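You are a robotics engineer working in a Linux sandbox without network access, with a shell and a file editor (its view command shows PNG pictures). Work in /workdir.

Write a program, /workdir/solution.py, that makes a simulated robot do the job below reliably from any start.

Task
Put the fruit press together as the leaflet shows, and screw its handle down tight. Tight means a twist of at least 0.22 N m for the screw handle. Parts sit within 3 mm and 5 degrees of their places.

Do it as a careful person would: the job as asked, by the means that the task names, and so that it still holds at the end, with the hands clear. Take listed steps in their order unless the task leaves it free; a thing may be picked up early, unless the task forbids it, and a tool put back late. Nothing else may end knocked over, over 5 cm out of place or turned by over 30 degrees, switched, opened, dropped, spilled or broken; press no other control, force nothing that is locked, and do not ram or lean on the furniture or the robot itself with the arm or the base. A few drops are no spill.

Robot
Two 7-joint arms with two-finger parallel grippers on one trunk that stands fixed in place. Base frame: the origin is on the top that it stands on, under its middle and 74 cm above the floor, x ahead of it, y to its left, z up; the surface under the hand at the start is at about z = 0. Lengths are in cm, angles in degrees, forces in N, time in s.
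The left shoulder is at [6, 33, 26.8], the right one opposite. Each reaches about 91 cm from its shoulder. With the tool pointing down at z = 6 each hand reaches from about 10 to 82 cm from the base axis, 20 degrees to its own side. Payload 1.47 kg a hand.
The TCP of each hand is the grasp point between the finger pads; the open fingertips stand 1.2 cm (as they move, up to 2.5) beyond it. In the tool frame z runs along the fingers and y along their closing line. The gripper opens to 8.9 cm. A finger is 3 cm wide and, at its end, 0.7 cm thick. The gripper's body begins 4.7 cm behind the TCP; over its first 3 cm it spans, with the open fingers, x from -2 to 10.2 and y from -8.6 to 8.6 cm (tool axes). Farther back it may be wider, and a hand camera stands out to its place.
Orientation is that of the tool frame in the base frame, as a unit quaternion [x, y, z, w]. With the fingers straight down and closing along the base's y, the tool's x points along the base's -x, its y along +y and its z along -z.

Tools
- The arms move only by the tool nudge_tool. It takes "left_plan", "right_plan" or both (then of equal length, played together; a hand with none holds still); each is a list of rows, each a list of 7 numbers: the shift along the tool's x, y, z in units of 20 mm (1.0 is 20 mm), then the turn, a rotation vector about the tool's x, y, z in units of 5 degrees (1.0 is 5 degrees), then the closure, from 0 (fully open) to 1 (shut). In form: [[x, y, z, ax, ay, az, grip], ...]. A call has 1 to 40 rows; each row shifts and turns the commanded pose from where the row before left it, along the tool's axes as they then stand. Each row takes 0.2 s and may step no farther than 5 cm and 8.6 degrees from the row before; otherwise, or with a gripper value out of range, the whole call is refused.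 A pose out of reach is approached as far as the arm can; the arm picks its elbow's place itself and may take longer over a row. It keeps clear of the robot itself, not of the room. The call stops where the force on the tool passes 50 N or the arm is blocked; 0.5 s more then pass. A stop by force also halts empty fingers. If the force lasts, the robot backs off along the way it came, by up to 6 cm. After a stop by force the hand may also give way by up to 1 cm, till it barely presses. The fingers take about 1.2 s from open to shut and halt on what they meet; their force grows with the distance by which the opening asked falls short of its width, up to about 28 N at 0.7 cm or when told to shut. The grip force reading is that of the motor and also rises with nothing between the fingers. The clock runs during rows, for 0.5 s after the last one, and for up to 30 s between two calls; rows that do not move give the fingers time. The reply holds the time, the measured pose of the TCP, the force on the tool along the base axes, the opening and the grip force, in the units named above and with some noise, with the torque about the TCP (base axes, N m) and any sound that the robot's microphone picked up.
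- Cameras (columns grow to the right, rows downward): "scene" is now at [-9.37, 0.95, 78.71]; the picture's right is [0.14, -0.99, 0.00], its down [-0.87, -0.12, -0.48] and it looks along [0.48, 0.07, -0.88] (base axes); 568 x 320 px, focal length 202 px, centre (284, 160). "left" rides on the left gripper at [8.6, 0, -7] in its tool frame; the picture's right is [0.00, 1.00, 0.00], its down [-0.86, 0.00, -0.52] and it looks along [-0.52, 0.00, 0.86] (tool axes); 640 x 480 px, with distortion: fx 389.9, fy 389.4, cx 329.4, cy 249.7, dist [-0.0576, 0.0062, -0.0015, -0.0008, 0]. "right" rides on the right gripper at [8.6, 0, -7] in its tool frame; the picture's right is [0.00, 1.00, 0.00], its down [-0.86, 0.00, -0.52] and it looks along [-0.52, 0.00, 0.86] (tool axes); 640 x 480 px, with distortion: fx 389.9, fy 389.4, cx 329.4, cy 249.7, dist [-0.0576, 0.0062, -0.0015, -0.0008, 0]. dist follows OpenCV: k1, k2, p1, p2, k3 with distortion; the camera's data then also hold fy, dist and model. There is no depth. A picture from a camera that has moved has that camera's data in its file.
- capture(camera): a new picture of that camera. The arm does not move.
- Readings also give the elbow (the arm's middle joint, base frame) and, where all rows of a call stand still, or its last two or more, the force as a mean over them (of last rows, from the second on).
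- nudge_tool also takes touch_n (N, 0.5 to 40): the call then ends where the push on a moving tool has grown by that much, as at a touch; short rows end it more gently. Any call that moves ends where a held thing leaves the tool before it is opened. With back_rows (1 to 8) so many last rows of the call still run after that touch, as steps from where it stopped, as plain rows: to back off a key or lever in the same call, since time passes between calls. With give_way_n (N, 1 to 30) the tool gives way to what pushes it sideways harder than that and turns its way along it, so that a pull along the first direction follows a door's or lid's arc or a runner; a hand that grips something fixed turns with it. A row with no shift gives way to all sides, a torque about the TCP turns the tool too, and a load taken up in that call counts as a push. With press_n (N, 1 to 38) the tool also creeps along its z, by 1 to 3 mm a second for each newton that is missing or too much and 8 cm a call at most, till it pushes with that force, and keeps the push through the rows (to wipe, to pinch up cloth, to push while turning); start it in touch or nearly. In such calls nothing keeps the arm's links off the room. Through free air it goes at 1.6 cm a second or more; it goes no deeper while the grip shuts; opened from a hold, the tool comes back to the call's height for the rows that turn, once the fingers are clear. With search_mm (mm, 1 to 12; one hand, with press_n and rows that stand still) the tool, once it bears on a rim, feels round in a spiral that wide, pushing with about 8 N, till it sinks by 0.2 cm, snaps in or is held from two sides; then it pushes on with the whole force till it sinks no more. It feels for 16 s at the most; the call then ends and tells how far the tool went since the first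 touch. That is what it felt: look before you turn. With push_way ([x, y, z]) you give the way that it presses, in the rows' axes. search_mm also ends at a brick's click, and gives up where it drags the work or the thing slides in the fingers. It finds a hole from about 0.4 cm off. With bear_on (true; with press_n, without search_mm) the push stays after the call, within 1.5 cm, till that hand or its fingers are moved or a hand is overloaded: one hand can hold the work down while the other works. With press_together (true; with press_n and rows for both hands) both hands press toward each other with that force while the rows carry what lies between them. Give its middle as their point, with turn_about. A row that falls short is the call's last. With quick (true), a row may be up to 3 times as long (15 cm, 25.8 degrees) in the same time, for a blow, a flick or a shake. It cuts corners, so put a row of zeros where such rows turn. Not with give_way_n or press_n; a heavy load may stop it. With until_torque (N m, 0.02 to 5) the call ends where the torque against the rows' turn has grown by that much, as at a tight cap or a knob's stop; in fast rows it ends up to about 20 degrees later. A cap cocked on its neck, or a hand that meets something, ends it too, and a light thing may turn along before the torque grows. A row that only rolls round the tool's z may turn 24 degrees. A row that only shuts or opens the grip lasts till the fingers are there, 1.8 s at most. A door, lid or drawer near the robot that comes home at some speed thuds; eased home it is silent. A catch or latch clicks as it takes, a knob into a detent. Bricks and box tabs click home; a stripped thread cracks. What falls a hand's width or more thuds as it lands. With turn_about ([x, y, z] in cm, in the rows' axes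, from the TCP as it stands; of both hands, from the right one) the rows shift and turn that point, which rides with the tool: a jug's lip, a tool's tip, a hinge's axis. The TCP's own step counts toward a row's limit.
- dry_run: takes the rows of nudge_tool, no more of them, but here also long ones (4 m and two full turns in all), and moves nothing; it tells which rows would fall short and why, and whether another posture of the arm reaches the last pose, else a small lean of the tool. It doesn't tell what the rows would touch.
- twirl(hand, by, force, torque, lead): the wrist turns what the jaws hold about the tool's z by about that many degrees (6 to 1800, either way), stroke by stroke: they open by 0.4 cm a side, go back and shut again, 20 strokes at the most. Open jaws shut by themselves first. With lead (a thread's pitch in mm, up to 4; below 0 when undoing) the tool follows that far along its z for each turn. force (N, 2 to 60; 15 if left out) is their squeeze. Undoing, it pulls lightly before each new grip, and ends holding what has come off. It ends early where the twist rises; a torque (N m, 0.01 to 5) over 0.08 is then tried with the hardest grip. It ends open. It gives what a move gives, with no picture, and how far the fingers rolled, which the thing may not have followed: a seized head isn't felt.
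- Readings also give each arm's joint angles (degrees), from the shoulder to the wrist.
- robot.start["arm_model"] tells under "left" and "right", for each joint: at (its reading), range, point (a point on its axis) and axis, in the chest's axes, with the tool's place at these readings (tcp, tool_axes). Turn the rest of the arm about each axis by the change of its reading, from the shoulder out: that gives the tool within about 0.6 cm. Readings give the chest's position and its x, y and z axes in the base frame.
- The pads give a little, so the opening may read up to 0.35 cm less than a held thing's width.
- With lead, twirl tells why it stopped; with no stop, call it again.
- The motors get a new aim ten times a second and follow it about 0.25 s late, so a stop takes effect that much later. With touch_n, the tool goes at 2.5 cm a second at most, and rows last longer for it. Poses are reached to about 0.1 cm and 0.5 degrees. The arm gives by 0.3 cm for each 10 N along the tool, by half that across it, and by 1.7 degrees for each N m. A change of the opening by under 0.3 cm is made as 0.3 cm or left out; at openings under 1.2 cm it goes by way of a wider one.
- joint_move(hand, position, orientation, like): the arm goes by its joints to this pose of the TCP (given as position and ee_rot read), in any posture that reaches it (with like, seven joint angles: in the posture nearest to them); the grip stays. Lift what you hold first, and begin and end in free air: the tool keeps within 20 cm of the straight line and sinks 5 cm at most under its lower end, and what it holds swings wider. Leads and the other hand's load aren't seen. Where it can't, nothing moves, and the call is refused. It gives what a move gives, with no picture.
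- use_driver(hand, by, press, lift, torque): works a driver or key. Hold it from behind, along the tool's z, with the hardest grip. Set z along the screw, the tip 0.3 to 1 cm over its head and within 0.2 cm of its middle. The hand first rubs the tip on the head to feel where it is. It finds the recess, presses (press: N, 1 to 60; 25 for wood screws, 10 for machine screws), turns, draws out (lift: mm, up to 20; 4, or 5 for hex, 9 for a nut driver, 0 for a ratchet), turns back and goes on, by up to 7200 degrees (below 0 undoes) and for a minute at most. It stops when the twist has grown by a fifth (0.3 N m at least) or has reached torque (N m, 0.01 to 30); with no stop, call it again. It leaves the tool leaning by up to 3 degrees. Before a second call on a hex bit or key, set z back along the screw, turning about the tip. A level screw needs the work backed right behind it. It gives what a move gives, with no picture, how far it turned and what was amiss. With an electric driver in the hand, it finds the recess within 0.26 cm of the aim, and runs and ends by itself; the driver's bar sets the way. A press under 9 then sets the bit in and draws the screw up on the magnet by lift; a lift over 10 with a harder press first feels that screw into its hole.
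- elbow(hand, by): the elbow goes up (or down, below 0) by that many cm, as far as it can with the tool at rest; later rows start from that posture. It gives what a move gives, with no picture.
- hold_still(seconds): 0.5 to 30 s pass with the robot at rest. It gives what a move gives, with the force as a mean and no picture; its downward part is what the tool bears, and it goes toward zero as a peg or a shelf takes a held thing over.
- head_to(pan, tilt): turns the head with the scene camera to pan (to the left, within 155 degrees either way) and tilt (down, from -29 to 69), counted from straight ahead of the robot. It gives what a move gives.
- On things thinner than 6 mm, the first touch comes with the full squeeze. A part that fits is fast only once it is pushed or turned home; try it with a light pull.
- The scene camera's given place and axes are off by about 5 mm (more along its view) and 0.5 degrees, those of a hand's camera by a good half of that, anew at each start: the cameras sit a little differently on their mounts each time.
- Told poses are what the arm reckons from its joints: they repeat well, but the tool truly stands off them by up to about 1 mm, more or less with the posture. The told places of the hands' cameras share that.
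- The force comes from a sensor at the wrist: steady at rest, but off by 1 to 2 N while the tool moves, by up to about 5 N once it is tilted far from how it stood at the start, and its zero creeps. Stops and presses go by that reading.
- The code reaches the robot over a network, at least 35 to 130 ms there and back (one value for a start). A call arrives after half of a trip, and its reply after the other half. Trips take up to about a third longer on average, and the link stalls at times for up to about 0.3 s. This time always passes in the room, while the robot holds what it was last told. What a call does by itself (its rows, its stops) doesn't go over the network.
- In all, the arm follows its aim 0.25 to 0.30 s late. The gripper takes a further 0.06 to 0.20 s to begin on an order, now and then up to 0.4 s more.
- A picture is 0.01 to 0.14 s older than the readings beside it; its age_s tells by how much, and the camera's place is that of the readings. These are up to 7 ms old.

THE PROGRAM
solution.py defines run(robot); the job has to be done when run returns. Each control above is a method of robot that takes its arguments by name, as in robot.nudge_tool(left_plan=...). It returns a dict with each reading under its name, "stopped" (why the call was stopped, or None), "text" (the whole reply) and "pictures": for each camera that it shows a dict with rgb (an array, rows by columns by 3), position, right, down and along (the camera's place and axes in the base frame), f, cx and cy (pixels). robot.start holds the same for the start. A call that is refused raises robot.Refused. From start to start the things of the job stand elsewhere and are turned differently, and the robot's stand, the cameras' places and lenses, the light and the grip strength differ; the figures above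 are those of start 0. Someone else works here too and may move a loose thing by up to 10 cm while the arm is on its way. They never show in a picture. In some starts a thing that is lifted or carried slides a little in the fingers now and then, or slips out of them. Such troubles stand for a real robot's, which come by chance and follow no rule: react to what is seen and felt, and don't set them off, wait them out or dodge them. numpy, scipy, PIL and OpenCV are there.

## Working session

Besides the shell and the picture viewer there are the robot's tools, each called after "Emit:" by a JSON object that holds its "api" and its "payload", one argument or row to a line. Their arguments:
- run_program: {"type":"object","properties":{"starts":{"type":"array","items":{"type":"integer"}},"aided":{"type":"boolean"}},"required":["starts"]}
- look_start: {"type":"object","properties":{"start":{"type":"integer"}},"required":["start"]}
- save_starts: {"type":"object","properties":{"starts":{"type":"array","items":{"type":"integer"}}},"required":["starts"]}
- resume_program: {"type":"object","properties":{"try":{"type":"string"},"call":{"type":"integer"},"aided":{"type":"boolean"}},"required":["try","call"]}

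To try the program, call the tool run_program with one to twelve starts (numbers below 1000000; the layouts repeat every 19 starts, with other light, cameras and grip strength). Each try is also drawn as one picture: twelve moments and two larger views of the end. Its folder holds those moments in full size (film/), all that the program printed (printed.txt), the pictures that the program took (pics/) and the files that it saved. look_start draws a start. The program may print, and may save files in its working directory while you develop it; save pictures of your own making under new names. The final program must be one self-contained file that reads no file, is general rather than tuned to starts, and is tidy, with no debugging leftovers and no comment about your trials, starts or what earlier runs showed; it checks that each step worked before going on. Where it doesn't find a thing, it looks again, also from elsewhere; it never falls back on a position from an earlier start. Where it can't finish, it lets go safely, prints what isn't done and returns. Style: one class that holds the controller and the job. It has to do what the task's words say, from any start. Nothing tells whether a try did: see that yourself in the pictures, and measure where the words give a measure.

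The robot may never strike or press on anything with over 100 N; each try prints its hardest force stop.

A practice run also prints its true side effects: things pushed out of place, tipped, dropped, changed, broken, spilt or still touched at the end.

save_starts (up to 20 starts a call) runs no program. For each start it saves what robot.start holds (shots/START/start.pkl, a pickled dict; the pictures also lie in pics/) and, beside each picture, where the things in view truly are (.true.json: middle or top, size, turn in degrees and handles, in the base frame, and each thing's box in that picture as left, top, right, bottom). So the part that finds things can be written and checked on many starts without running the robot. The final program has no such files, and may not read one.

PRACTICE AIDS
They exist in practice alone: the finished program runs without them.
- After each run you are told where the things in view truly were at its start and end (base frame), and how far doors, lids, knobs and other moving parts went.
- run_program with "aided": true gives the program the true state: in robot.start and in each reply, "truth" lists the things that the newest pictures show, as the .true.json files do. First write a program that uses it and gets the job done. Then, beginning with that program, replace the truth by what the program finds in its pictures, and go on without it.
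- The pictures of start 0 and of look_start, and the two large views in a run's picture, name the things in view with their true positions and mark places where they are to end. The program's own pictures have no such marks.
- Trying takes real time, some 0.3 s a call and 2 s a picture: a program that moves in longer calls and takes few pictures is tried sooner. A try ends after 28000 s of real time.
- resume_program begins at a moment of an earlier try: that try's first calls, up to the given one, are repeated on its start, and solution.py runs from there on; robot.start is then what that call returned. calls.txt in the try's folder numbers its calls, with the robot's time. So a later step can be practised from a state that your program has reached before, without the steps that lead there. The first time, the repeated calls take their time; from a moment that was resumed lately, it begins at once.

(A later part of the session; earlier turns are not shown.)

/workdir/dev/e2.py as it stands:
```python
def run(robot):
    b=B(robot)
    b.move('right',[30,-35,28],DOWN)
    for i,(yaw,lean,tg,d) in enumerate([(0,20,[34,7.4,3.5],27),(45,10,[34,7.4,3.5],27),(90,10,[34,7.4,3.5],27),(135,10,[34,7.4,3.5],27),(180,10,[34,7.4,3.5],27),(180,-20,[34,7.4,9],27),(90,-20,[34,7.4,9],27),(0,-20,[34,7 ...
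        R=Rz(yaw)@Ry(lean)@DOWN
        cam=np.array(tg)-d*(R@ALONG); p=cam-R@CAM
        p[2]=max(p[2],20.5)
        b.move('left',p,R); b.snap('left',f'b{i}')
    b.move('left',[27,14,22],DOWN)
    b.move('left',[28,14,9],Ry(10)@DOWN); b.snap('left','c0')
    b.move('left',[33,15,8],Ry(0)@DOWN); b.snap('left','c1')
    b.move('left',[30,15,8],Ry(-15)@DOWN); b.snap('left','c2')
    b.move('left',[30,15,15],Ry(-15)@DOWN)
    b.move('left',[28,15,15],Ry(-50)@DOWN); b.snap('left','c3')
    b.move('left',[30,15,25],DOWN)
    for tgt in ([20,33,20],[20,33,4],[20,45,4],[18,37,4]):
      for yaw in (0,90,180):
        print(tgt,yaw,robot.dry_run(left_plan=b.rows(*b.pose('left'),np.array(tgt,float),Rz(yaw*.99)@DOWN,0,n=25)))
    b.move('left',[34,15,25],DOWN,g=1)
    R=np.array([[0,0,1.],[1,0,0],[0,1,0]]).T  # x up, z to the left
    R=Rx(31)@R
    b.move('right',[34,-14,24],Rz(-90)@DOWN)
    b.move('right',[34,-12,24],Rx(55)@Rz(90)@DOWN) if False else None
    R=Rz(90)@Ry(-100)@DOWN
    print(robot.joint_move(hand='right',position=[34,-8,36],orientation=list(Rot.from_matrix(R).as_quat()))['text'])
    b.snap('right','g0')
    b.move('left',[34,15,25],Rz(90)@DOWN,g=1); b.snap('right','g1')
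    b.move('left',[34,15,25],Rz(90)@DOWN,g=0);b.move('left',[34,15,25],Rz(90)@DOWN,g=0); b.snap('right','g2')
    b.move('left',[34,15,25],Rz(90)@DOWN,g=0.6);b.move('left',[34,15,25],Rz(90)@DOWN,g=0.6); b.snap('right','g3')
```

```bash
cd /workdir/runs/003_start0; grep -v truth printed.txt | grep move | cut -c1-260 | head -16;  grep truth printed.txt | cut -c1-700 | sed "s/'truth.*//"; python3 -c "
import cv2,numpy as np
ims=[cv2.imread(f'{i}.png') for i in 'c0 c1 c2 c3 b5 b7 g0 g1 g2 g3'.split()]
cv2.imwrite('/tmp/p1.png',np.vstack([np.hstack(ims[0:2]),np.hstack(ims[2:4]),np.hstack(ims[4:6])]))
cv2.imwrite('/tmp/p2.png',np.vstack([np.hstack(ims[6:8]),np.hstack(ims[8:10])]))
"
```

```text
move right [ 30. -35.  28.] err [-0.02  0.   -0.03] rot [ 0.115 -0.115  0.   ] F [-0.2, -0.3, -0.2] M [0.06, -0.03, -0.01] w 8.88 0.2 J [36.5, -56.8, -27.0, 146.0, -22.2, 87.7, -158.1] t 2.0 None
move left [34.505  7.4   20.5  ] err [-0.005  0.     0.03 ] rot [ 0.319 -0.077 -0.173] F [-0.1, 0.4, 0.3] M [-0.05, -0.04, 0.02] w 8.88 0.1 J [65.7, -2.5, -30.0, 122.0, 10.3, 76.8, -148.0] t 3.6 None
move left [32.267  5.667 20.5  ] err [-0.037 -0.037  0.04 ] rot [-0.462 -0.005 -0.086] F [0.0, 0.0, 0.0] M [0.0, -0.01, -0.01] w 8.88 0.0 J [61.8, -16.7, -19.8, 137.5, 5.5, 58.4, -95.2] t 5.5 None
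move left [34.     4.949 20.5  ] err [ 0.06   0.031 -0.08 ] rot [0.183 0.439 0.368] F [-0.1, 0.1, 0.0] M [-0.03, -0.01, 0.0] w 8.88 0.0 J [56.0, -17.4, -13.9, 140.3, 4.3, 50.3, -49.6] t 7.5 None
move left [35.733  5.667 20.5  ] err [-0.003 -0.027 -0.01 ] rot [-0.151 -0.113  0.262] F [-0.1, 0.1, -0.3] M [-0.02, -0.02, 0.0] w 8.88 0.1 J [45.9, -18.2, -3.4, 142.3, -0.9, 45.6, -1.5] t 9.5 None
move left [36.451  7.4   20.5  ] err [-0.041  0.07   0.06 ] rot [ 0.03  -0.098 -0.343] F [-0.1, 0.1, -0.1] M [-0.01, -0.03, 0.0] w 8.88 0.0 J [35.9, -17.8, 6.9, 141.1, -6.1, 49.4, 46.0] t 11.4 None
move left [44.526  7.4   22.329] err [ 0.094 -0.07   0.001] rot [ 0.266 -0.19   0.186] F [-0.1, 0.5, 0.7] M [-0.09, -0.05, 0.03] w 8.88 0.0 J [30.7, 13.1, -2.1, 99.9, 9.7, 84.7, 26.4] t 13.0 None
move left [34.    -3.126 22.329] err [-0.11   0.116 -0.019] rot [-0.05   0.15  -0.385] F [0.3, 0.9, 0.0] M [-0.12, 0.03, 0.02] w 8.88 0.0 J [43.4, 11.6, 15.7, 102.6, -13.2, 84.0, -27.8] t 16.1 None
move left [23.474  7.4   22.329] err [-0.074 -0.07  -0.009] rot [-0.113 -0.169 -0.02 ] F [0.0, 0.0, -0.3] M [0.0, -0.01, 0.01] w 8.88 0.1 J [60.4, -39.9, 6.5, 155.5, -17.0, 56.8, -105.8] t 19.3 None
move left [27. 14. 22.] err [0.   0.05 0.04] rot [-0.344  0.344  0.344] F [0.0, 0.3, 0.0] M [-0.05, 0.0, 0.0] w 8.88 0.0 J [58.8, -39.1, -14.7, 151.0, -9.5, 67.6, -128.7] t 20.6 None
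move left [28. 14.  9.] err [0.08 0.08 0.04] rot [ 0.353 -0.244  0.084] F [0.0, 0.5, 0.2] M [-0.05, -0.01, 0.01] w 8.88 0.0 J [62.2, -16.4, -26.1, 156.4, -2.1, 46.4, -140.8] t 22.2 None
move left [33. 15.  8.] err [-0.34 -0.09 -0.06] rot [-0.229 -0.344 -1.375] F [-9.2, -1.0, 1.9] M [-0.13, -0.48, -0.68] w 8.88 0.4 J [58.3, -13.7, -25.8, 158.1, -10.4, 34.4, -139.7] t 23.4 None
move left [30. 15.  8.] err [ 0.34 -0.07  0.03] rot [0.191 0.409 1.181] F [0.1, 0.4, -0.2] M [-0.06, 0.02, -0.02] w 8.88 0.1 J [47.9, -22.2, -11.2, 169.3, -33.5, 24.7, -112.1] t 24.6 None
move left [30. 15. 15.] err [-0.07  0.02  0.01] rot [-0.144 -0.061  0.212] F [0.0, 0.2, -0.6] M [-0.03, -0.02, 0.0] w 8.88 0.2 J [54.1, -38.4, -13.1, 166.1, -27.1, 43.4, -118.3] t 25.8 None
move left [28. 15. 15.] err [0.02 0.06 0.03] rot [ 0.048  0.098 -0.104] F [0.2, 0.2, -0.9] M [-0.03, -0.08, 0.0] w 8.88 0.0 J [57.3, -50.2, 8.2, 181.1, -63.2, 42.7, -69.7] t 27.4 None
move left [30. 15. 25.] err [-0.02 -0.12  0.06] rot [-0.229 -0.115 -0.344] F [0.1, 0.1, -0.1] M [-0.02, 0.02, 0.0] w 8.88 0.0 J [72.8, -40.6, -28.8, 143.7, -18.9, 73.8, -124.8] t 29.6 None
[20, 33, 20] 0 {'stopped': None, 'text': "left hand would fall short: row 21, 22, 23, 24, 25 (row 21: the arm would meet the robot's body; short by 0.9 cm and 0.0 degrees; no clear posture reaches the last pose from here; it does with the tool turned by [0.0, 15.0, 0.0] degrees about the base axes)", 'left hand would fall short': "row 21, 22, 23, 24, 25 (row 21: the arm would meet the robot's body; short by 0.9 cm and 0.0 degrees; no clear posture reaches the last pose from here; it does with the tool turned by [0.0, 15.0, 0.0] degrees about the base axes)", 
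[20, 33, 20] 90 {'stopped': None, 'text': "left hand would fall short: row 23, 24, 25 (row 23: the arm would meet the robot's body; short by 0.9 cm and 4.0 degrees; no clear posture reaches the last pose from here; it does with the tool turned by [0.0, 15.0, 0.0] degrees about the base axes)", 'left hand would fall short': "row 23, 24, 25 (row 23: the arm would meet the robot's body; short by 0.9 cm and 4.0 degrees; no clear posture reaches the last pose from here; it does with the tool turned by [0.0, 15.0, 0.0] degrees about the base axes)", 
[20, 33, 20] 180 {'stopped': None, 'text': 'every row is in reach', 'every row is in reach': '', 
[20, 33, 4] 0 {'stopped': None, 'text': "left hand would fall short: row 19, 20, 21, 22, 23, 24, 25 (row 19: the arm would meet the robot's body; short by 1.0 cm and 0.0 degrees; no clear posture reaches the last pose from here; it does with the tool turned by [-21.0, 21.0, 0.0] degrees about the base axes)", 'left hand would fall short': "row 19, 20, 21, 22, 23, 24, 25 (row 19: the arm would meet the robot's body; short by 1.0 cm and 0.0 degrees; no clear posture reaches the last pose from here; it does with the tool turned by [-21.0, 21.0, 0.0] degrees about the base axes)", 
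[20, 33, 4] 90 {'stopped': None, 'text': 'left hand would fall short: row 22, 23, 24, 25 (row 22: joint 4 at its end (1 is at the shoulder); short by 1.0 cm and 3.0 degrees; no clear posture reaches the last pose from here; it does with the tool turned by [0.0, 30.0, 0.0] degrees about the base axes)', 'left hand would fall short': 'row 22, 23, 24, 25 (row 22: joint 4 at its end (1 is at the shoulder); short by 1.0 cm and 3.0 degrees; no clear posture reaches the last pose from here; it does with the tool turned by [0.0, 30.0, 0.0] degrees about the base axes)', 
[20, 33, 4] 180 {'stopped': None, 'text': 'left hand would fall short: row 22, 23, 24, 25 (row 22: joint 2, 4 at its end (1 is at the shoulder); short by 1.0 cm and 5.0 degrees; another posture of the arm reaches the last pose)', 'left hand would fall short': 'row 22, 23, 24, 25 (row 22: joint 2, 4 at its end (1 is at the shoulder); short by 1.0 cm and 5.0 degrees; another posture of the arm reaches the last pose)', 
[20, 45, 4] 0 {'stopped': None, 'text': "left hand would fall short: row 17, 18, 19, 20, 21, 22, 23, 24, 25 (row 17: the arm would meet the robot's body; short by 0.7 cm and 0.0 degrees; another posture of the arm reaches the last pose)", 'left hand would fall short': "row 17, 18, 19, 20, 21, 22, 23, 24, 25 (row 17: the arm would meet the robot's body; short by 0.7 cm and 0.0 degrees; another posture of the arm reaches the last pose)", 
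[20, 45, 4] 90 {'stopped': None, 'text': 'every row is in reach', 'every row is in reach': '', 
[20, 45, 4] 180 {'stopped': None, 'text': 'every row is in reach', 'every row is in reach': '', 
[18, 37, 4] 0 {'stopped': None, 'text': "left hand would fall short: row 16, 17, 18, 19, 20, 21, 22, 23, 24, 25 (row 16: the arm would meet the robot's body; short by 1.1 cm and 0.0 degrees; no clear posture reaches the last pose from here; it does with the tool turned by [-21.0, 21.0, 0.0] degrees about the base axes)", 'left hand would fall short': "row 16, 17, 18, 19, 20, 21, 22, 23, 24, 25 (row 16: the arm would meet the robot's body; short by 1.1 cm and 0.0 degrees; no clear posture reaches the last pose from here; it does with the tool turned by [-21.0, 21.0, 0.0] degrees about the base axes)", 
[18, 37, 4] 90 {'stopped': None, 'text': "left hand would fall short: row 19, 20, 21, 22, 23, 24, 25 (row 19: the arm would meet the robot's body; short by 1.2 cm and 3.0 degrees; no clear posture reaches the last pose from here)", 'left hand would fall short': "row 19, 20, 21, 22, 23, 24, 25 (row 19: the arm would meet the robot's body; short by 1.2 cm and 3.0 degrees; no clear posture reaches the last pose from here)", 
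[18, 37, 4] 180 {'stopped': None, 'text': 'left hand would fall short: row 20, 21, 22, 23, 24, 25 (row 20: joint 2, 4 at its end (1 is at the shoulder); short by 0.8 cm and 4.0 degrees; no clear posture reaches the last pose from here; it does with the tool turned by [-15.0, 0.0, 0.0] degrees about the base axes)', 'left hand would fall short': 'row 20, 21, 22, 23, 24, 25 (row 20: joint 2, 4 at its end (1 is at the shoulder); short by 0.8 cm and 4.0 degrees; no clear posture reaches the last pose from here; it does with the tool turned by [-15.0, 0.0, 0.0] degrees about the base axes)', 
```

View /tmp/p1.png

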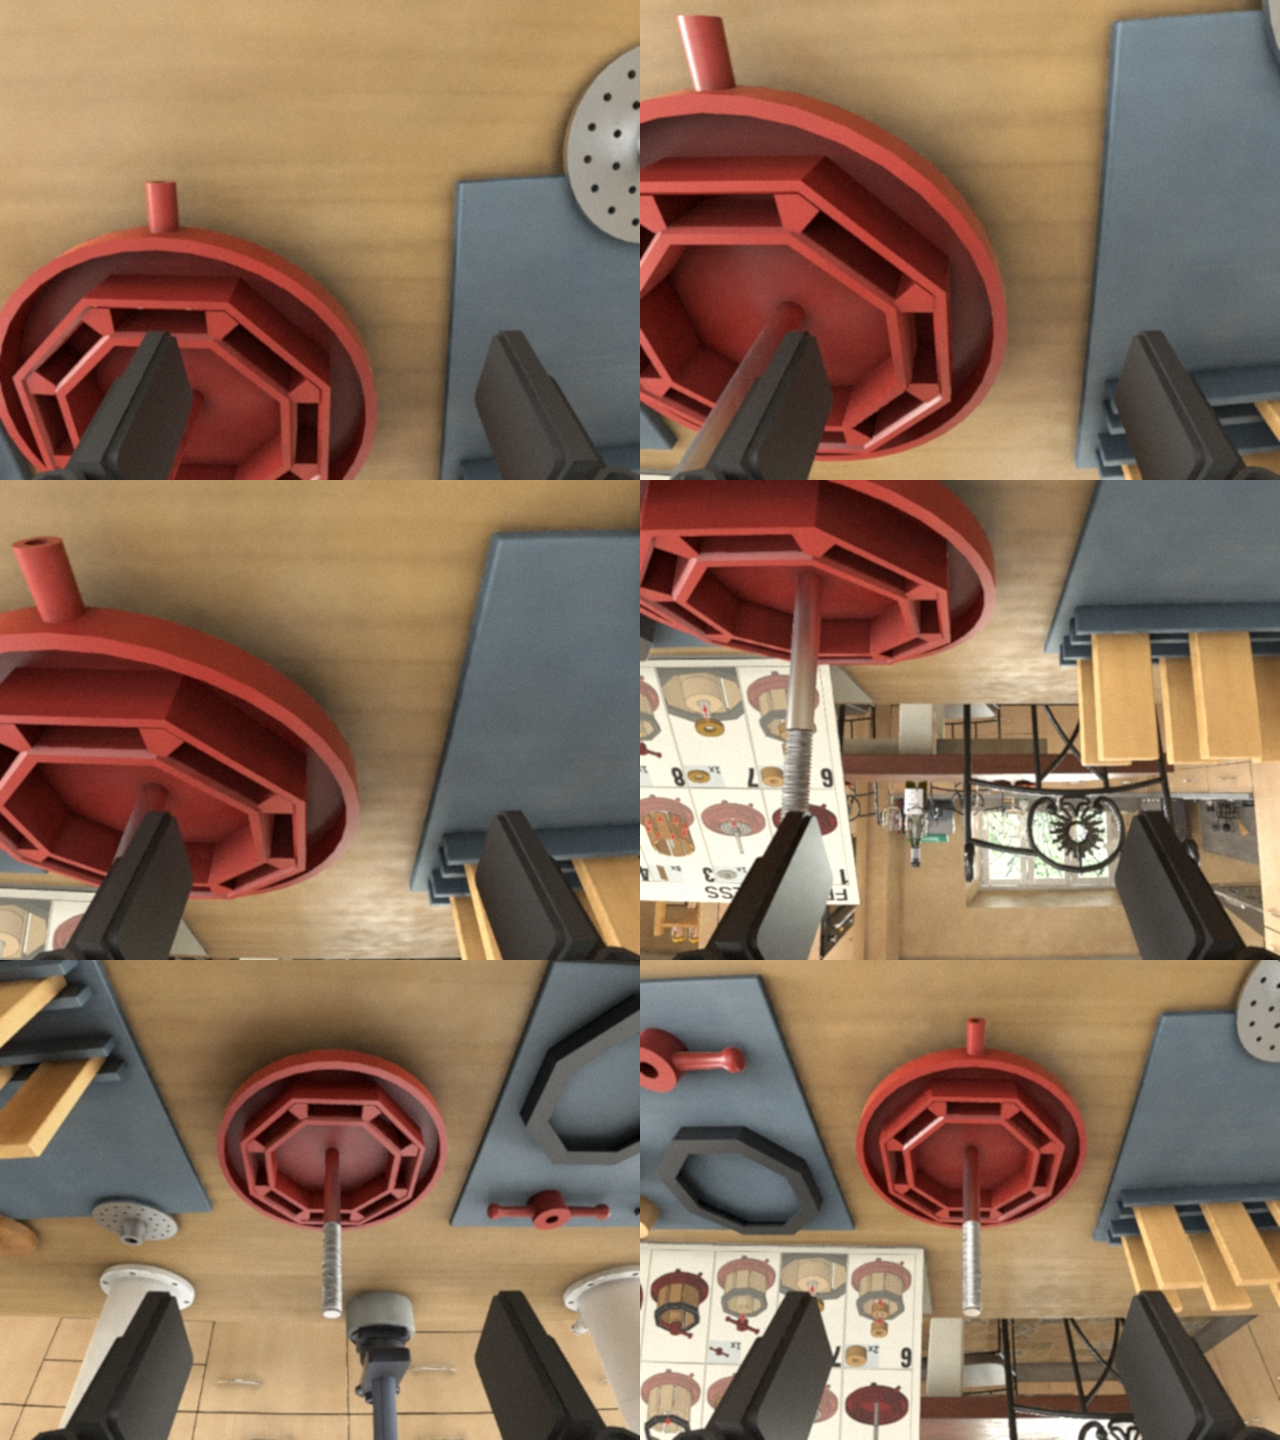

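View /tmp/p2.png

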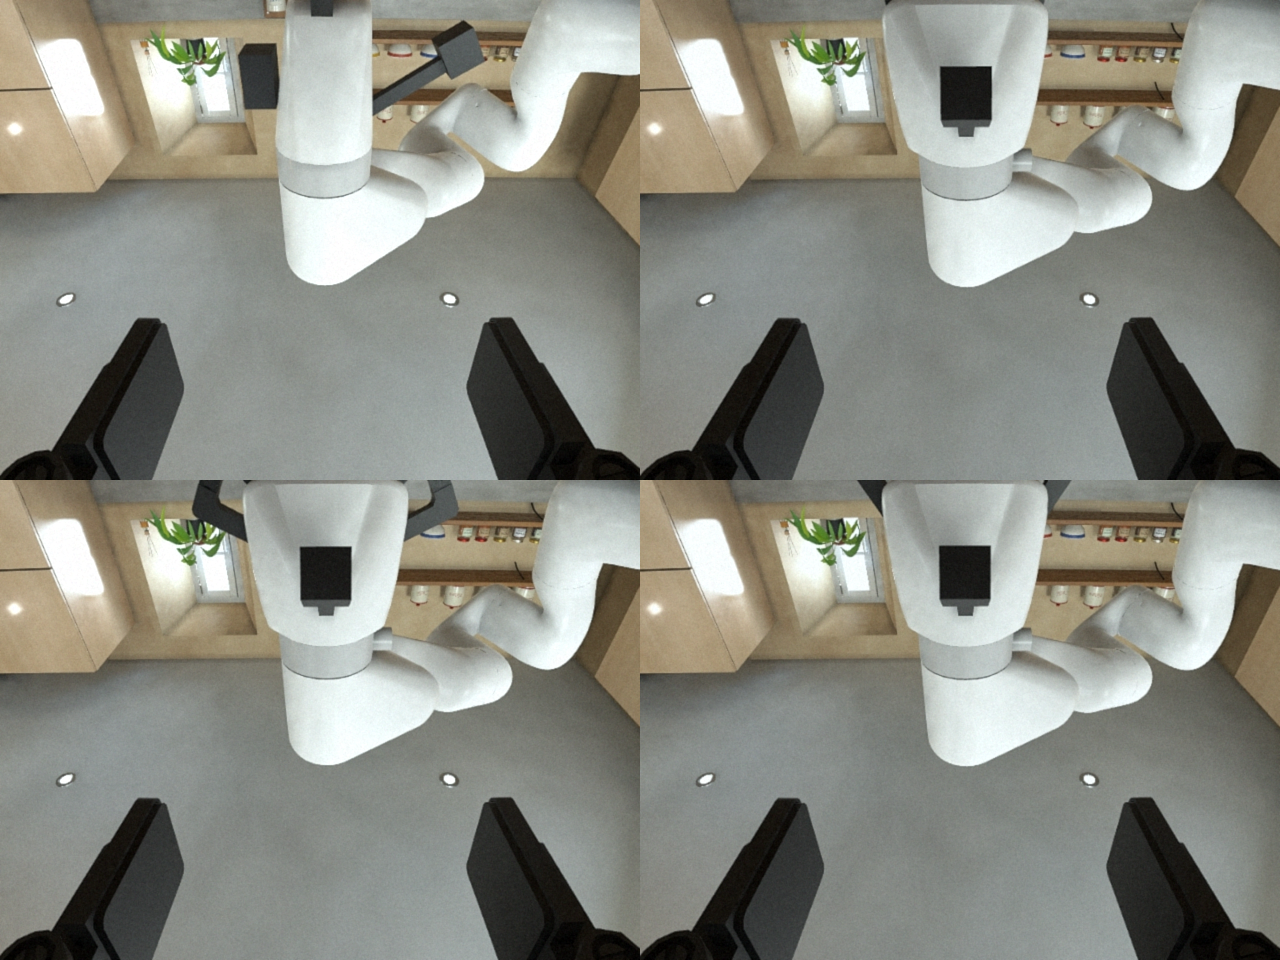

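```bash
cd /workdir; cat > dev/vis.py <<'EOF'
import numpy as np, cv2, pickle
from scipy.spatial.transform import Rotation as Rot
from scipy.optimize import least_squares
np.set_printoptions(precision=3, suppress=True, linewidth=200)
class View:
    def __init__(s,pic):
        s.pic=pic; s.rgb=pic['rgb']; s.img=cv2.GaussianBlur(pic['rgb'].astype(np.float32),(0,0),0.7)
        R=np.array([pic['right'],pic['down'],pic['along']],float).T
        u,_,v=np.linalg.svd(R); s.R0=u@v; s.p0=np.array(pic['position'],float)
        s.f=np.array([pic['f'],pic.get('fy',pic['f'])]); s.c=np.array([pic['cx'],pic['cy']]); s.d=np.array(pic.get('dist',[0]*5),float)
        s.set(np.zeros(6))
    def set(s,e):
        s.R=s.R0@Rot.from_rotvec(np.radians(e[3:6])).as_matrix(); s.p=s.p0+s.R0@e[:3]
    def proj(s,P):
        q=(np.asarray(P,float)-s.p)@s.R; z=np.maximum(q[...,2],1e-3); x=q[...,0]/z; y=q[...,1]/z
        r=np.minimum(x*x+y*y,3); k1,k2,p1,p2,k3=s.d; g=1+k1*r+k2*r*r+k3*r**3
        return np.stack([x*g+2*p1*x*y+p2*(r+2*x*x),y*g+p1*(r+2*y*y)+2*p2*x*y],-1)*s.f+s.c
    def ray(s,uv):
        K=np.array([[s.f[0],0,s.c[0]],[0,s.f[1],s.c[1]],[0,0,1]])
        n=cv2.undistortPoints(np.asarray(uv,float).reshape(-1,1,2),K,s.d).reshape(-1,2)
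        return np.c_[n,np.ones(len(n))]@s.R.T
    def onz(s,uv,z):
        d=s.ray(uv); return s.p+d*((z-s.p[2])/d[:,2:3])
    def flat(s,c,z,half,res):
        g=np.arange(-half,half,res); X,Y=np.meshgrid(g,g,indexing='ij')
        uv=s.proj(np.stack([c[0]+X,c[1]+Y,X*0+z],-1)).astype(np.float32)
        return cv2.remap(s.rgb,uv[...,0],uv[...,1],cv2.INTER_CUBIC)
    def edges(s,P,T,reach):
        uv=s.proj(P); t=s.proj(P+0.01*T)-uv; t/=np.linalg.norm(t,axis=1)[:,None]+1e-12; n=np.c_[-t[:,1],t[:,0]]
        o=np.arange(-reach-1,reach+1.01,0.5); w=np.array([-1.5,0,1.5])
        G=(uv[:,None,None]+n[:,None,None]*o[None,:,None,None]+t[:,None,None]*w[None,None,:,None]).astype(np.float32)
        pr=cv2.remap(s.img,G[...,0].reshape(len(P),-1),G[...,1].reshape(len(P),-1),cv2.INTER_LINEAR,borderMode=cv2.BORDER_REPLICATE).reshape(len(P),len(o),3,3).mean(2)
        g=np.linalg.norm(pr[:,2:]-pr[:,:-2],axis=2); o=o[1:-1]
        pk=(g[:,1:-1]>=g[:,2:])&(g[:,1:-1]>g[:,:-2])
        sc=g[:,1:-1]*pk*np.exp(-0.5*(o[1:-1]/reach*1.3)**2); i=sc.argmax(1)+1; k=np.arange(len(P))
        a,b,c=g[k,i-1],g[k,i],g[k,i+1]; off=o[i]+0.25*(a-c)/np.minimum(a-2*b+c,-1e-6)
        H,W=s.rgb.shape[:2]
        ok=(sc.max(1)>3)&(uv[:,0]>5)&(uv[:,0]<W-6)&(uv[:,1]>5)&(uv[:,1]<H-6)
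        return uv+n*off[:,None],n,ok,b
def load(f): return View(pickle.load(open(f,'rb'))['pic'])
def circle(c,r,n=48):
    a=np.linspace(0,2*np.pi,n,endpoint=False)
    return np.c_[c[0]+r*np.cos(a),c[1]+r*np.sin(a),a*0+c[2]],np.c_[-np.sin(a),np.cos(a),a*0]
def octa(ap,z,half,n=6):
    P=[];T=[]
    for k in range(8):
        a=k*np.pi/4; u=np.array([np.cos(a),np.sin(a),0]); t=np.array([-u[1],u[0],0])
        for x in np.linspace(-half,half,n): P.append(u*ap+t*x+[0,0,z]); T.append(t)
    return np.array(P),np.array(T)
def ends(ap,z,half):
    P=[];T=[]
    for k in range(8):
        a=k*np.pi/4; u=np.array([np.cos(a),np.sin(a),0]); t=np.array([-u[1],u[0],0])
        for x in (-half,half):
            for y in (-.25,0,.25): P.append(u*(ap+y)+t*x+[0,0,z]); T.append(u)
    return np.array(P),np.array(T)
def draw(v,P,scale=2,crop=None,col=(0,255,0)):
    im=cv2.resize(v.rgb[...,::-1],None,fx=scale,fy=scale,interpolation=cv2.INTER_CUBIC).copy()
    uv=(v.proj(P)+.5)*scale-.5
    for u in uv:
        if np.all(np.abs(u)<1e4): cv2.circle(im,(int(u[0]*16),int(u[1]*16)),16,col,-1,cv2.LINE_AA,4)
    if crop:
        c=np.clip(uv.mean(0).astype(int),crop,np.array(im.shape[1::-1])-crop); im=im[c[1]-crop:c[1]+crop,c[0]-crop:c[0]+crop]
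    return im
EOF
cat > /tmp/t.py <<'EOF'
import sys; sys.path.insert(0,'/workdir/dev')
from vis import *
V=[load(f'/workdir/runs/003_start0/{n}.pkl') for n in 'b0 b2 b5 b7 c0 c1'.split()]
ims=[v.flat([34,7.4],4.2,10,0.04)[...,::-1] for v in V]
cv2.imwrite('/tmp/a.png',np.vstack([np.hstack(ims[:3]),np.hstack(ims[3:])]))
EOF
python3 /tmp/t.py
```

```text
(no output)
```

View /tmp/a.png

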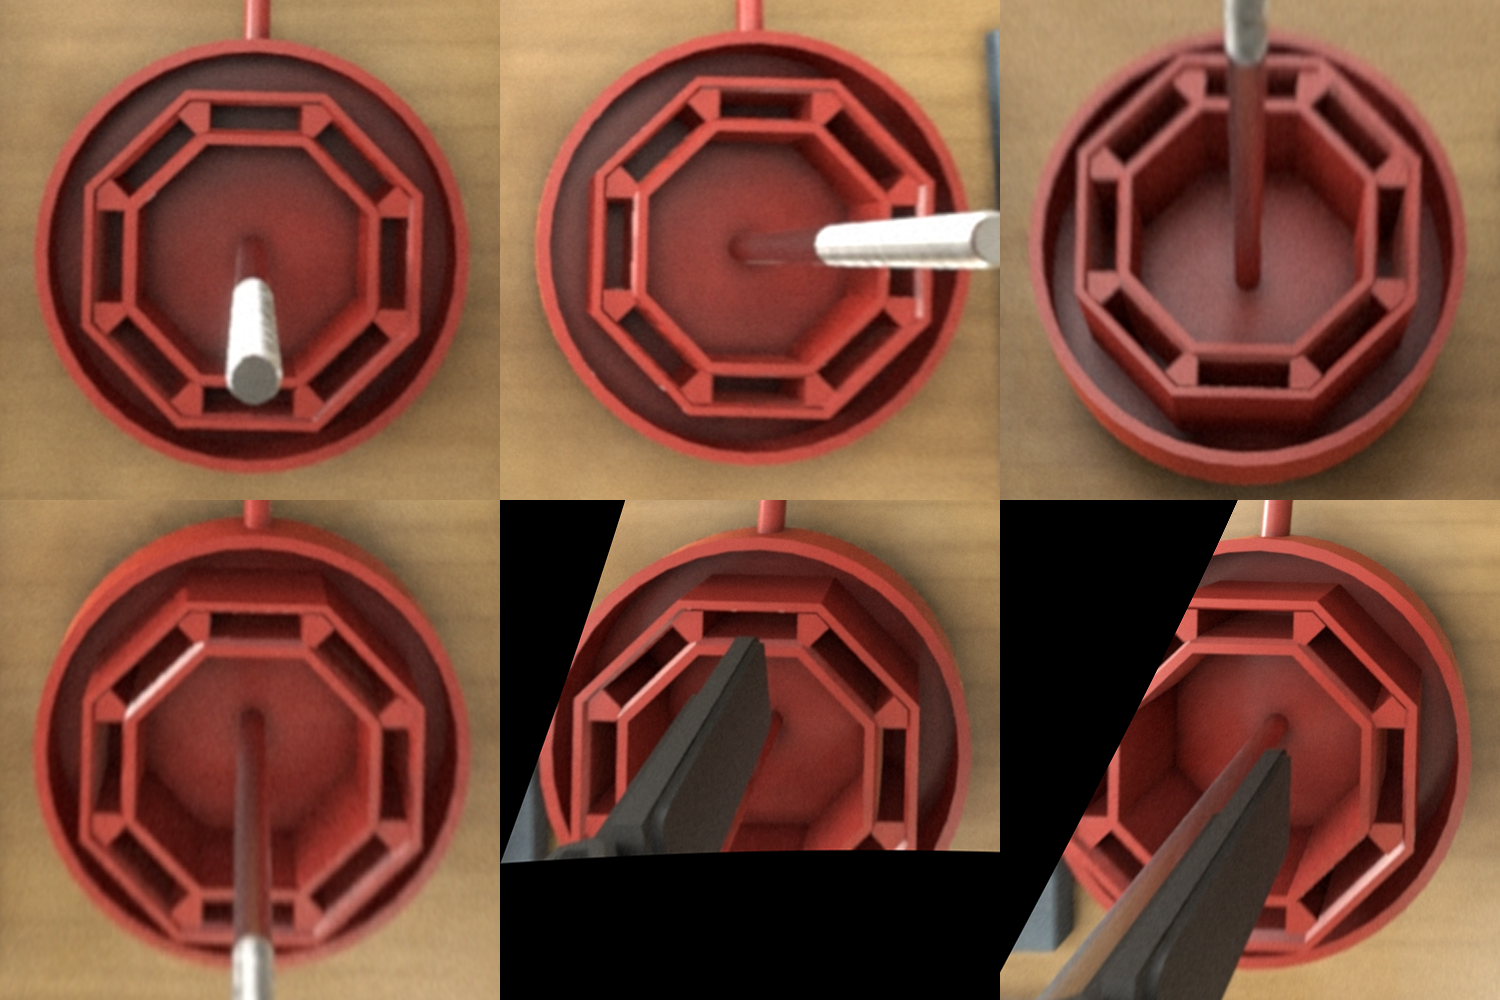

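```bash
cd /workdir; cat > /tmp/t.py <<'EOF'
import sys; sys.path.insert(0,'/workdir/dev')
from vis import *
names='b0 b1 b2 b3 b4 b5 b6 b7 c0 c1 c2'.split()
V=[load(f'/workdir/runs/003_start0/{n}.pkl') for n in names]
def parts(g):
    return [octa(g[0],g[1],2.2),octa(g[2],g[3],1.5),octa(g[4],g[5],1.4),octa(g[6],g[7],1.4),ends(5.65,g[9],g[8]),circle([0,0,g[11]],g[10],64),circle([0,0,g[13]],g[12],64)]
def model(x):
    ps=parts(x[9:]); R=Rot.from_euler('z',x[8],degrees=True).as_matrix()
    return np.vstack([p[0] for p in ps])@R.T+[x[6],x[7],0],np.vstack([p[1] for p in ps])@R.T,np.concatenate([[i]*len(p[0]) for i,p in enumerate(ps)])
x=np.r_[0,0,0,0,0,0,34,7.4,-1, 6.76,4.3,4.6,4.3,5.1,4.1,6.2,4.1,1.87,4.2,8.7,3.5,8.2,3.5]
x[:3]=[-0.1,-0.3,0]
for it,reach in enumerate([6,5,4,3,3,2,2,2]):
    P,T,ids=model(x); M=[]
    for v in V:
        v.set(x[:6]); m,n,ok,st=v.edges(P,T,reach); 
        uv=v.proj(P); px=v.rgb[np.clip(uv[:,1].astype(int),0,479),np.clip(uv[:,0].astype(int),0,639)].astype(float)
        ok&=(px[:,0]>1.3*px[:,1])
        M.append((m,n,ok))
    x0=x.copy()
    def res(x):
        P,_,_=model(x); r=[]
        for v,(m,n,ok) in zip(V,M):
            v.set(x[:6]); r.append(((v.proj(P)-m)*n).sum(1)[ok])
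        r.append((x[9:]-x0[9:])*(100 if it<2 else 0.1))
        return np.concatenate(r)
    o=least_squares(res,x,loss='cauchy',f_scale=0.5); x=o.x
    print(it,x,np.median(np.abs(o.fun)))
P,T,ids=model(x)
for v,(m,n,ok),nm in zip(V,M,names):
    v.set(x[:6]); r=((v.proj(P)-m)*n).sum(1)
    o=least_squares(lambda d:((v.proj(P+d)-m)*n).sum(1)[ok],np.zeros(3),loss='cauchy',f_scale=.5)
    print(nm,[round(float(np.median(np.abs(r[ok&(ids==i)]))),2) for i in range(7)],o.x)
np.save('/tmp/he.npy',x)
ex=np.vstack([circle([x[6],x[7],16.3],.5,12)[0],circle([x[6],x[7],12.3],.5,12)[0],circle([x[6],x[7],1.8],.5,12)[0]])
P=np.vstack([P,ex])
cv2.imwrite('/tmp/a.png',np.hstack([draw(V[0],P,3,400),draw(V[7],P,3,400)]))
EOF
python3 /tmp/t.py
```

```text
0 [-0.25  -0.047 -0.24   0.631  0.309 -0.121 33.981  7.363 -1.271  6.696  4.573  4.578  4.548  5.127  4.399  6.188  4.325  1.817  4.498  8.443  3.533  8.34   3.738] 0.4468938949267609
1 [-0.344 -0.188 -0.277  0.28   0.498 -0.272 33.986  7.362 -1.052  6.689  4.672  4.574  4.634  5.135  4.465  6.186  4.404  1.817  4.548  8.336  3.82   8.337  3.821] 0.3307518262513557
2 [-0.227 -0.31  -0.26   0.011  0.255 -0.043 33.989  7.363 -1.353  6.683  4.697  4.568  4.663  5.134  4.489  6.176  4.451  1.819  4.574  8.325  3.863  8.325  3.864] 0.2622723649082903
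3 [-0.117 -0.329 -0.074 -0.066  0.033  0.13  33.99   7.362 -1.571  6.627  4.729  4.529  4.718  5.092  4.52   6.119  4.505  1.805  4.628  8.256  3.915  8.256  3.914] 0.2043368582920072
4 [-0.098 -0.335 -0.054 -0.086 -0.006  0.175 33.989  7.363 -1.615  6.617  4.743  4.526  4.72   5.084  4.543  6.109  4.518  1.806  4.627  8.251  3.921  8.251  3.921] 0.1989009559886884
5 [-0.1   -0.331 -0.05  -0.079 -0.002  0.18  33.99   7.364 -1.617  6.616  4.746  4.525  4.72   5.083  4.545  6.106  4.517  1.807  4.626  8.249  3.923  8.249  3.923] 0.19039848517173252
6 [-0.1   -0.33  -0.048 -0.076 -0.002  0.184 33.99   7.363 -1.622  6.615  4.746  4.525  4.72   5.083  4.545  6.106  4.517  1.806  4.626  8.249  3.923  8.249  3.923] 0.18889237247685065
7 [-0.098 -0.329 -0.049 -0.074 -0.006  0.186 33.99   7.363 -1.623  6.615  4.745  4.525  4.72   5.083  4.545  6.106  4.517  1.806  4.626  8.249  3.923  8.249  3.923] 0.18726299842769203
b0 [0.1, 0.14, 0.48, 0.27, 0.09, 0.11, 0.11] [-0.002 -0.006  0.002]
b1 [0.13, 0.1, 0.34, 0.32, 0.13, 0.09, 0.09] [ 0.002  0.005 -0.01 ]
b2 [0.13, 0.14, 0.32, 0.55, 0.11, 0.1, 0.1] [ 0.007 -0.009  0.011]
b3 [0.31, 0.15, 0.23, 0.41, 0.17, 0.16, 0.16] [-0.    -0.006  0.039]
b4 [0.27, 0.11, 0.28, 0.26, 0.12, 0.17, 0.17] [-0.005 -0.015 -0.008]
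b5 [0.2, 0.24, 0.54, 0.26, 0.2, 0.2, 0.2] [ 0.004  0.01  -0.007]
b6 [0.25, 0.22, 0.3, 0.26, 0.22, 0.23, 0.23] [0.017 0.016 0.007]
b7 [0.15, 0.22, 0.37, 0.29, 0.19, 0.27, 0.27] [ 0.029  0.014 -0.047]
c0 [0.29, 0.18, 0.17, 0.13, 0.15, 0.18, 0.18] [ 0.005  0.    -0.007]
c1 [0.3, 0.14, 0.42, 0.17, 0.28, 0.27, 0.27] [-0.009  0.005  0.01 ]
c2 [0.28, 0.21, 0.91, 0.31, 0.29, 0.3, 0.3] [ 0.006 -0.011 -0.009]
```

View /tmp/a.png

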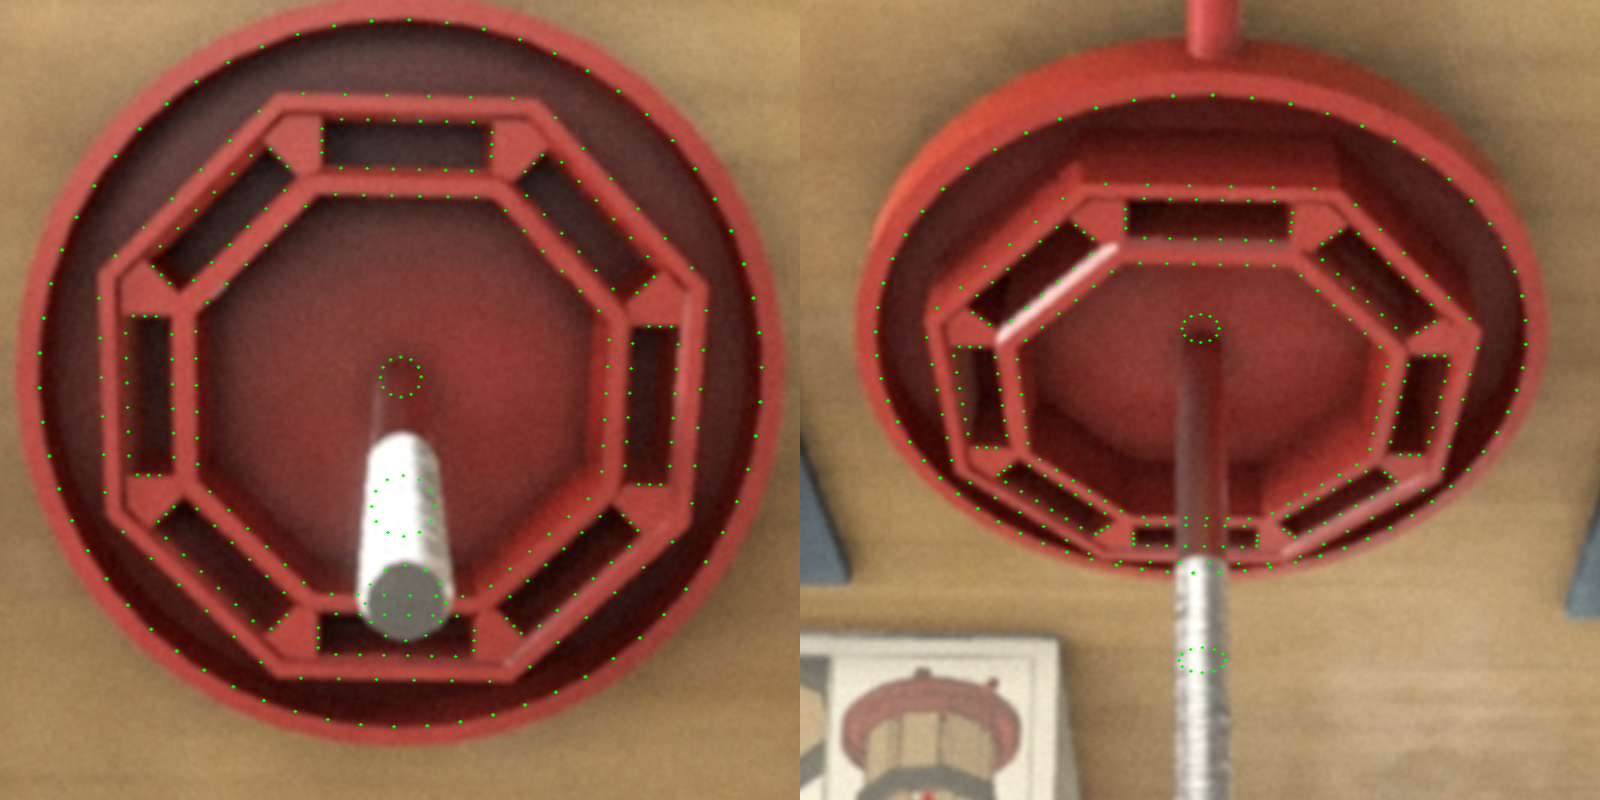

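```bash
cd /workdir
cat > dev/base2.py <<'EOF'
LOG=open('log.txt','w')
def log(*a): print(*a,file=LOG,flush=True)
DOWN = np.diag([-1.0, 1.0, -1.0])
def Rz(d): return Rot.from_euler('z', d, degrees=True).as_matrix()
def Ry(d): return Rot.from_euler('y', d, degrees=True).as_matrix()
def Rx(d): return Rot.from_euler('x', d, degrees=True).as_matrix()
CAM = np.array([8.6,0,-7.0]); ALONG=np.array([-0.516,0,0.8565]); Z=np.array([0,0,1.])
def tip(w): return 1.2+np.sqrt(5.5**2-(3.5465-(8.88-w)/2)**2)-4.204
BG=[6.615,4.745,4.525,4.72,5.083,4.545,6.106,4.517,1.806,4.626,8.249,3.923]
def base_model(x):
    g=BG; ps=[octa(g[0],g[1],2.2),octa(g[2],g[3],1.5),octa(g[4],g[5],1.4),octa(g[6],g[7],1.4),ends(5.6,g[9],g[8]),circle([0,0,g[11]],g[10],64)]
    R=Rz(x[2]); return np.vstack([p[0] for p in ps])@R.T+[x[0],x[1],x[3]],np.vstack([p[1] for p in ps])@R.T
class B:
    def __init__(s, robot):
        s.r = robot; s.last = robot.start; s.n=0
        s.grip = {h: 0.0 for h in ('left','right')}; s.he={h:np.zeros(6) for h in ('left','right')}; s.truth={}
    def pose(s, h):
        return np.array(s.last[h+'_position'],float), Rot.from_quat(s.last[h+'_ee_rot']).as_matrix()
    def rows(s, p0,R0,p1,R1,g,step=4.0,turn=8.0,n=None):
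        rv = Rot.from_matrix(R0.T@R1).as_rotvec()
        if n is None: n = max(1,int(np.ceil(max(np.linalg.norm(p1-p0)/step, np.degrees(np.linalg.norm(rv))/turn))))
        out=[]; R=R0; dR=Rot.from_rotvec(rv/n).as_matrix()
        for i in range(n):
            out.append([*(R.T@(p1-p0)/n/2.0), *(np.degrees(rv)/n/5.0), g]); R=R@dR
        return [[float(v) for v in r] for r in out]
    def note(s,h,tag):
        L=s.last; extra=[l for l in L['text'].split('\n') if not l.startswith(('time','left_','right_','chest','head','left joints','right joints'))]
        log(s.n,tag,h,'p',L[h+'_position'],'F',L[h+'_ft_force'],'M',L[h+'_moment'],'w',L[h+'_grip_width'],L[h+'_grip_force'],'t',L['time'],L['stopped'] or '',*extra)
    def call(s,h,rows,tag='',**kw):
        for i in range(0,len(rows),40):
            s.last=s.r.nudge_tool(**{h+'_plan':rows[i:i+40]},**kw); s.n+=1
            if s.last['stopped']: break
        s.note(h,tag)
    def move(s,h,p,R=None,w=None,step=4.0,turn=8.0,exact=False,**kw):
        for k in range(4):
            p0,R0=s.pose(h)
            if R is None: R=R0
            if w is not None: s.grip[h]=float(np.clip(1-w/8.92,0,1))
            e=np.linalg.norm(p-p0); a=np.degrees(Rot.from_matrix(R0.T@R).magnitude())
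            if k and e<0.025 and a<0.15: break
            s.call(h,s.rows(p0,R0,np.array(p,float),R,s.grip[h],step,turn),f'move {e:.3f} {a:.2f}',**kw)
            if not exact or s.last['stopped']: break
    def shift(s,h,d,step=4.0,**kw):
        p,R=s.pose(h); s.move(h,p+d,R,step=step,**kw)
    def jaw(s,h,w):
        s.grip[h]=float(np.clip(1-w/8.92,0,1)); s.call(h,[[0,0,0,0,0,0,s.grip[h]]],'jaw')
    def snap(s,cam,name):
        r=s.r.capture(camera=cam); s.last={**s.last,**r}; s.n+=1
        pic=r['pictures'][cam]
        pickle.dump({'pic':pic,'truth':r.get('truth'),'text':r['text'],'he':s.he.get(cam),'pose':s.pose(cam) if cam!='scene' else None},open(name+'.pkl','wb'))
        v=View(pic)
        if cam!='scene': v.set(s.he[cam])
        return v
    def thing(s,name):
        return [t for t in s.r.start['truth'] if name in t['name']]
    def calib(s,h):
        t=s.thing('base')[0]; yaw=t['yaw']+90; c=np.array(t['centre'])+Rz(yaw)@[0.9,0,0]; c[2]=4.5
        V=[]; sg=1 if h=='left' else -1
        for i,(y,lean) in enumerate([(0,15),(60,-10),(120,15),(180,-5)]):
            R=Rz(sg*y)@Ry(lean)@DOWN
            p=c-27*(R@ALONG)-R@CAM
            p[2]=max(p[2],21); s.move(h,p,R); V.append(s.snap(h,f'cal{h}{i}'))
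        x=np.r_[np.zeros(6),c[0],c[1],yaw,0]
        for reach in [8,6,5,4,3,2,2]:
            P,T=base_model(x[6:]); M=[]
            for v in V:
                v.set(x[:6]); M.append(v.edges(P,T,reach))
            def res(x):
                P,_=base_model(x[6:]); r=[]
                for v,(m,n,ok,_) in zip(V,M):
                    v.set(x[:6]); r.append(((v.proj(P)-m)*n).sum(1)[ok])
                return np.concatenate(r+[x[:3]/.3,x[3:6]/.3,[x[9]/.05]])
            o=least_squares(res,x,loss='cauchy',f_scale=reach/4); x=o.x
        log('calib',h,x,np.median(np.abs(o.fun)),'truth',c,yaw)
        s.he[h]=x[:6]; return x[6:]
EOF
cat > dev/e3.py <<'EOF'
def run(robot):
    b=B(robot); L,Rt='left','right'
    b.move(Rt,np.array([30,-38,28.]),DOWN)
    bx=b.calib(L); c=np.r_[bx[:2],0]
    d=np.array(b.thing('disc')[0]['centre'])
    R=Rz(90)@DOWN
    b.move(L,d*[1,1,0]+22*Z,R,w=5)
    b.move(L,d*[1,1,0]+12*Z,R); b.snap(L,'disc0')
    z=3.2-1.5+tip(2.4)
    b.move(L,d*[1,1,0]+z*Z,R,exact=True); b.snap(L,'disc1'); b.jaw(L,0); b.snap(L,'disc2')
    b.shift(L,18*Z); b.snap(L,'disc3')
    b.move(L,c+(16.3+0.7+z-0.8)*Z,R,exact=True); b.snap(L,'disc4')
    b.shift(L,-10*Z,step=1,touch_n=5); b.snap(L,'disc5')
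    b.shift(L,0.2*Z); b.jaw(L,4); b.shift(L,10*Z); b.snap(L,'disc6')
    S=b.thing('stave'); order=[3,2,1,0,7,6,5,4]
    for n,k in enumerate(order):
        t=S[k]; p=np.array(t['centre'])*[1,1,0]; y=t['yaw']+180
        R=Rz(y)@DOWN
        b.move(L,p+24*Z,R,w=3)
        if n==0: b.snap(L,'st_a')
        b.move(L,p+11.1*Z,R,exact=True); b.jaw(L,0)
        b.shift(L,17*Z)
        if n<2: b.snap(L,f'st_b{n}')
        a=bx[2]+[270,225,315,180,0,135,45,90][n]; R=Rz((a+90)%180)@DOWN if ((a+90)%180)<170 else Rz((a+90)%180-180)@DOWN
        q=c+Rz(a)@[5.6,0,0]
        b.move(L,q+28*Z,R)
        if n==0:
            pr,Rr=b.pose(Rt)
        b.move(L,q+(10.3+4.75+0.4)*Z,R,exact=True)
        b.snap(L,f'st_c{n}')
        b.shift(L,-3.5*Z,step=0.5,touch_n=5)
        if b.pose(L)[0][2]>14.0:
            b.call(L,[[0,0,0,0,0,0,1]]*3,'search',press_n=10,search_mm=3)
        b.jaw(L,1.8); b.move(L,b.pose(L)[0]*[1,1,0]+24*Z)
    b.move(L,c+[3,0,25],DOWN); v=b.snap(L,'staves')
    b.move(L,np.array([30,38,28.]),DOWN)
    bx=b.calib(Rt) if False else bx
    b.snap('scene','scene')
EOF
cat dev/vis.py dev/base2.py dev/e3.py > solution.py
```

```text
(no output)
```

Emit:
{"api": "run_program", "payload": {
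  "starts": [3],
  "aided": true
}}

```text
start 3: the program ran to its end; ended at 253 s after 171 calls; force stops 0; side effects: none; picture: runs/004_start3/film.png
truly, at the start (base frame, cm): fruit press base middle [32.4, -4.2, 8.2], turned -88.0 degrees; basket stave middle [41.4, 35.6, 5.8], turned -89.0 degrees; basket stave middle [41.6, 29.0, 5.8], turned -89.0 degrees; basket stave middle [41.7, 22.4, 5.8], turned -89.0 degrees; basket stave middle [41.8, 15.8, 5.8], turned -89.0 degrees; basket stave middle [46.4, 35.7, 5.8], turned -89.0 degrees; basket stave middle [46.5, 29.1, 5.8], turned -89.0 degrees; basket stave middle [46.7, 22.5, 5.8], turned -89.0 degrees; basket stave middle [46.8, 15.9, 5.8], turned -89.0 degrees; basket hoop middle [41.3, -27.3, 1.7], turned -87.0 degrees; sieve disc middle [30.8, 18.7, 2.0], turned -89.0 degrees; pressing plate middle [27.7, 37.3, 2.8], turned 145.0 degrees; spacer block middle [43.1, -38.0, 2.1], turned -90.0 degrees; spacer block middle [34.8, -38.0, 2.1], turned -90.0 degrees; thrust washer middle [26.1, -37.5, 1.9], turned -90.0 degrees; screw handle middle [26.1, -24.0, 2.0], turned -90.0 degrees
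truly, at the end (base frame, cm): fruit press base middle [32.5, -4.2, 8.2], turned -88.0 degrees; basket stave middle [27.8, -4.4, 7.6], turned -88.0 degrees; basket stave middle [37.5, -8.0, 7.6], turned -133.0 degrees; basket stave middle [29.6, -8.3, 7.6], turned -43.0 degrees; basket stave middle [33.6, -9.8, 7.6], turned -178.0 degrees; basket stave middle [33.2, 1.4, 7.6], turned -179.0 degrees; basket stave middle [37.2, -0.1, 7.6], turned -43.0 degrees; basket stave middle [29.3, -0.4, 7.6], turned -133.0 degrees; basket stave middle [39.0, -4.0, 7.6], turned -88.0 degrees; basket hoop middle [41.3, -27.3, 1.7], turned -87.0 degrees; sieve disc middle [33.4, -4.2, 3.8], turned -88.0 degrees; pressing plate middle [27.5, 37.3, 2.8], turned 145.0 degrees; spacer block middle [43.1, -38.0, 2.1], turned -90.0 degrees; spacer block middle [34.8, -38.0, 2.1], turned -90.0 degrees; thrust washer middle [26.1, -37.5, 1.9], turned -90.0 degrees; screw handle middle [26.1, -24.0, 2.0], turned -90.0 degrees
```

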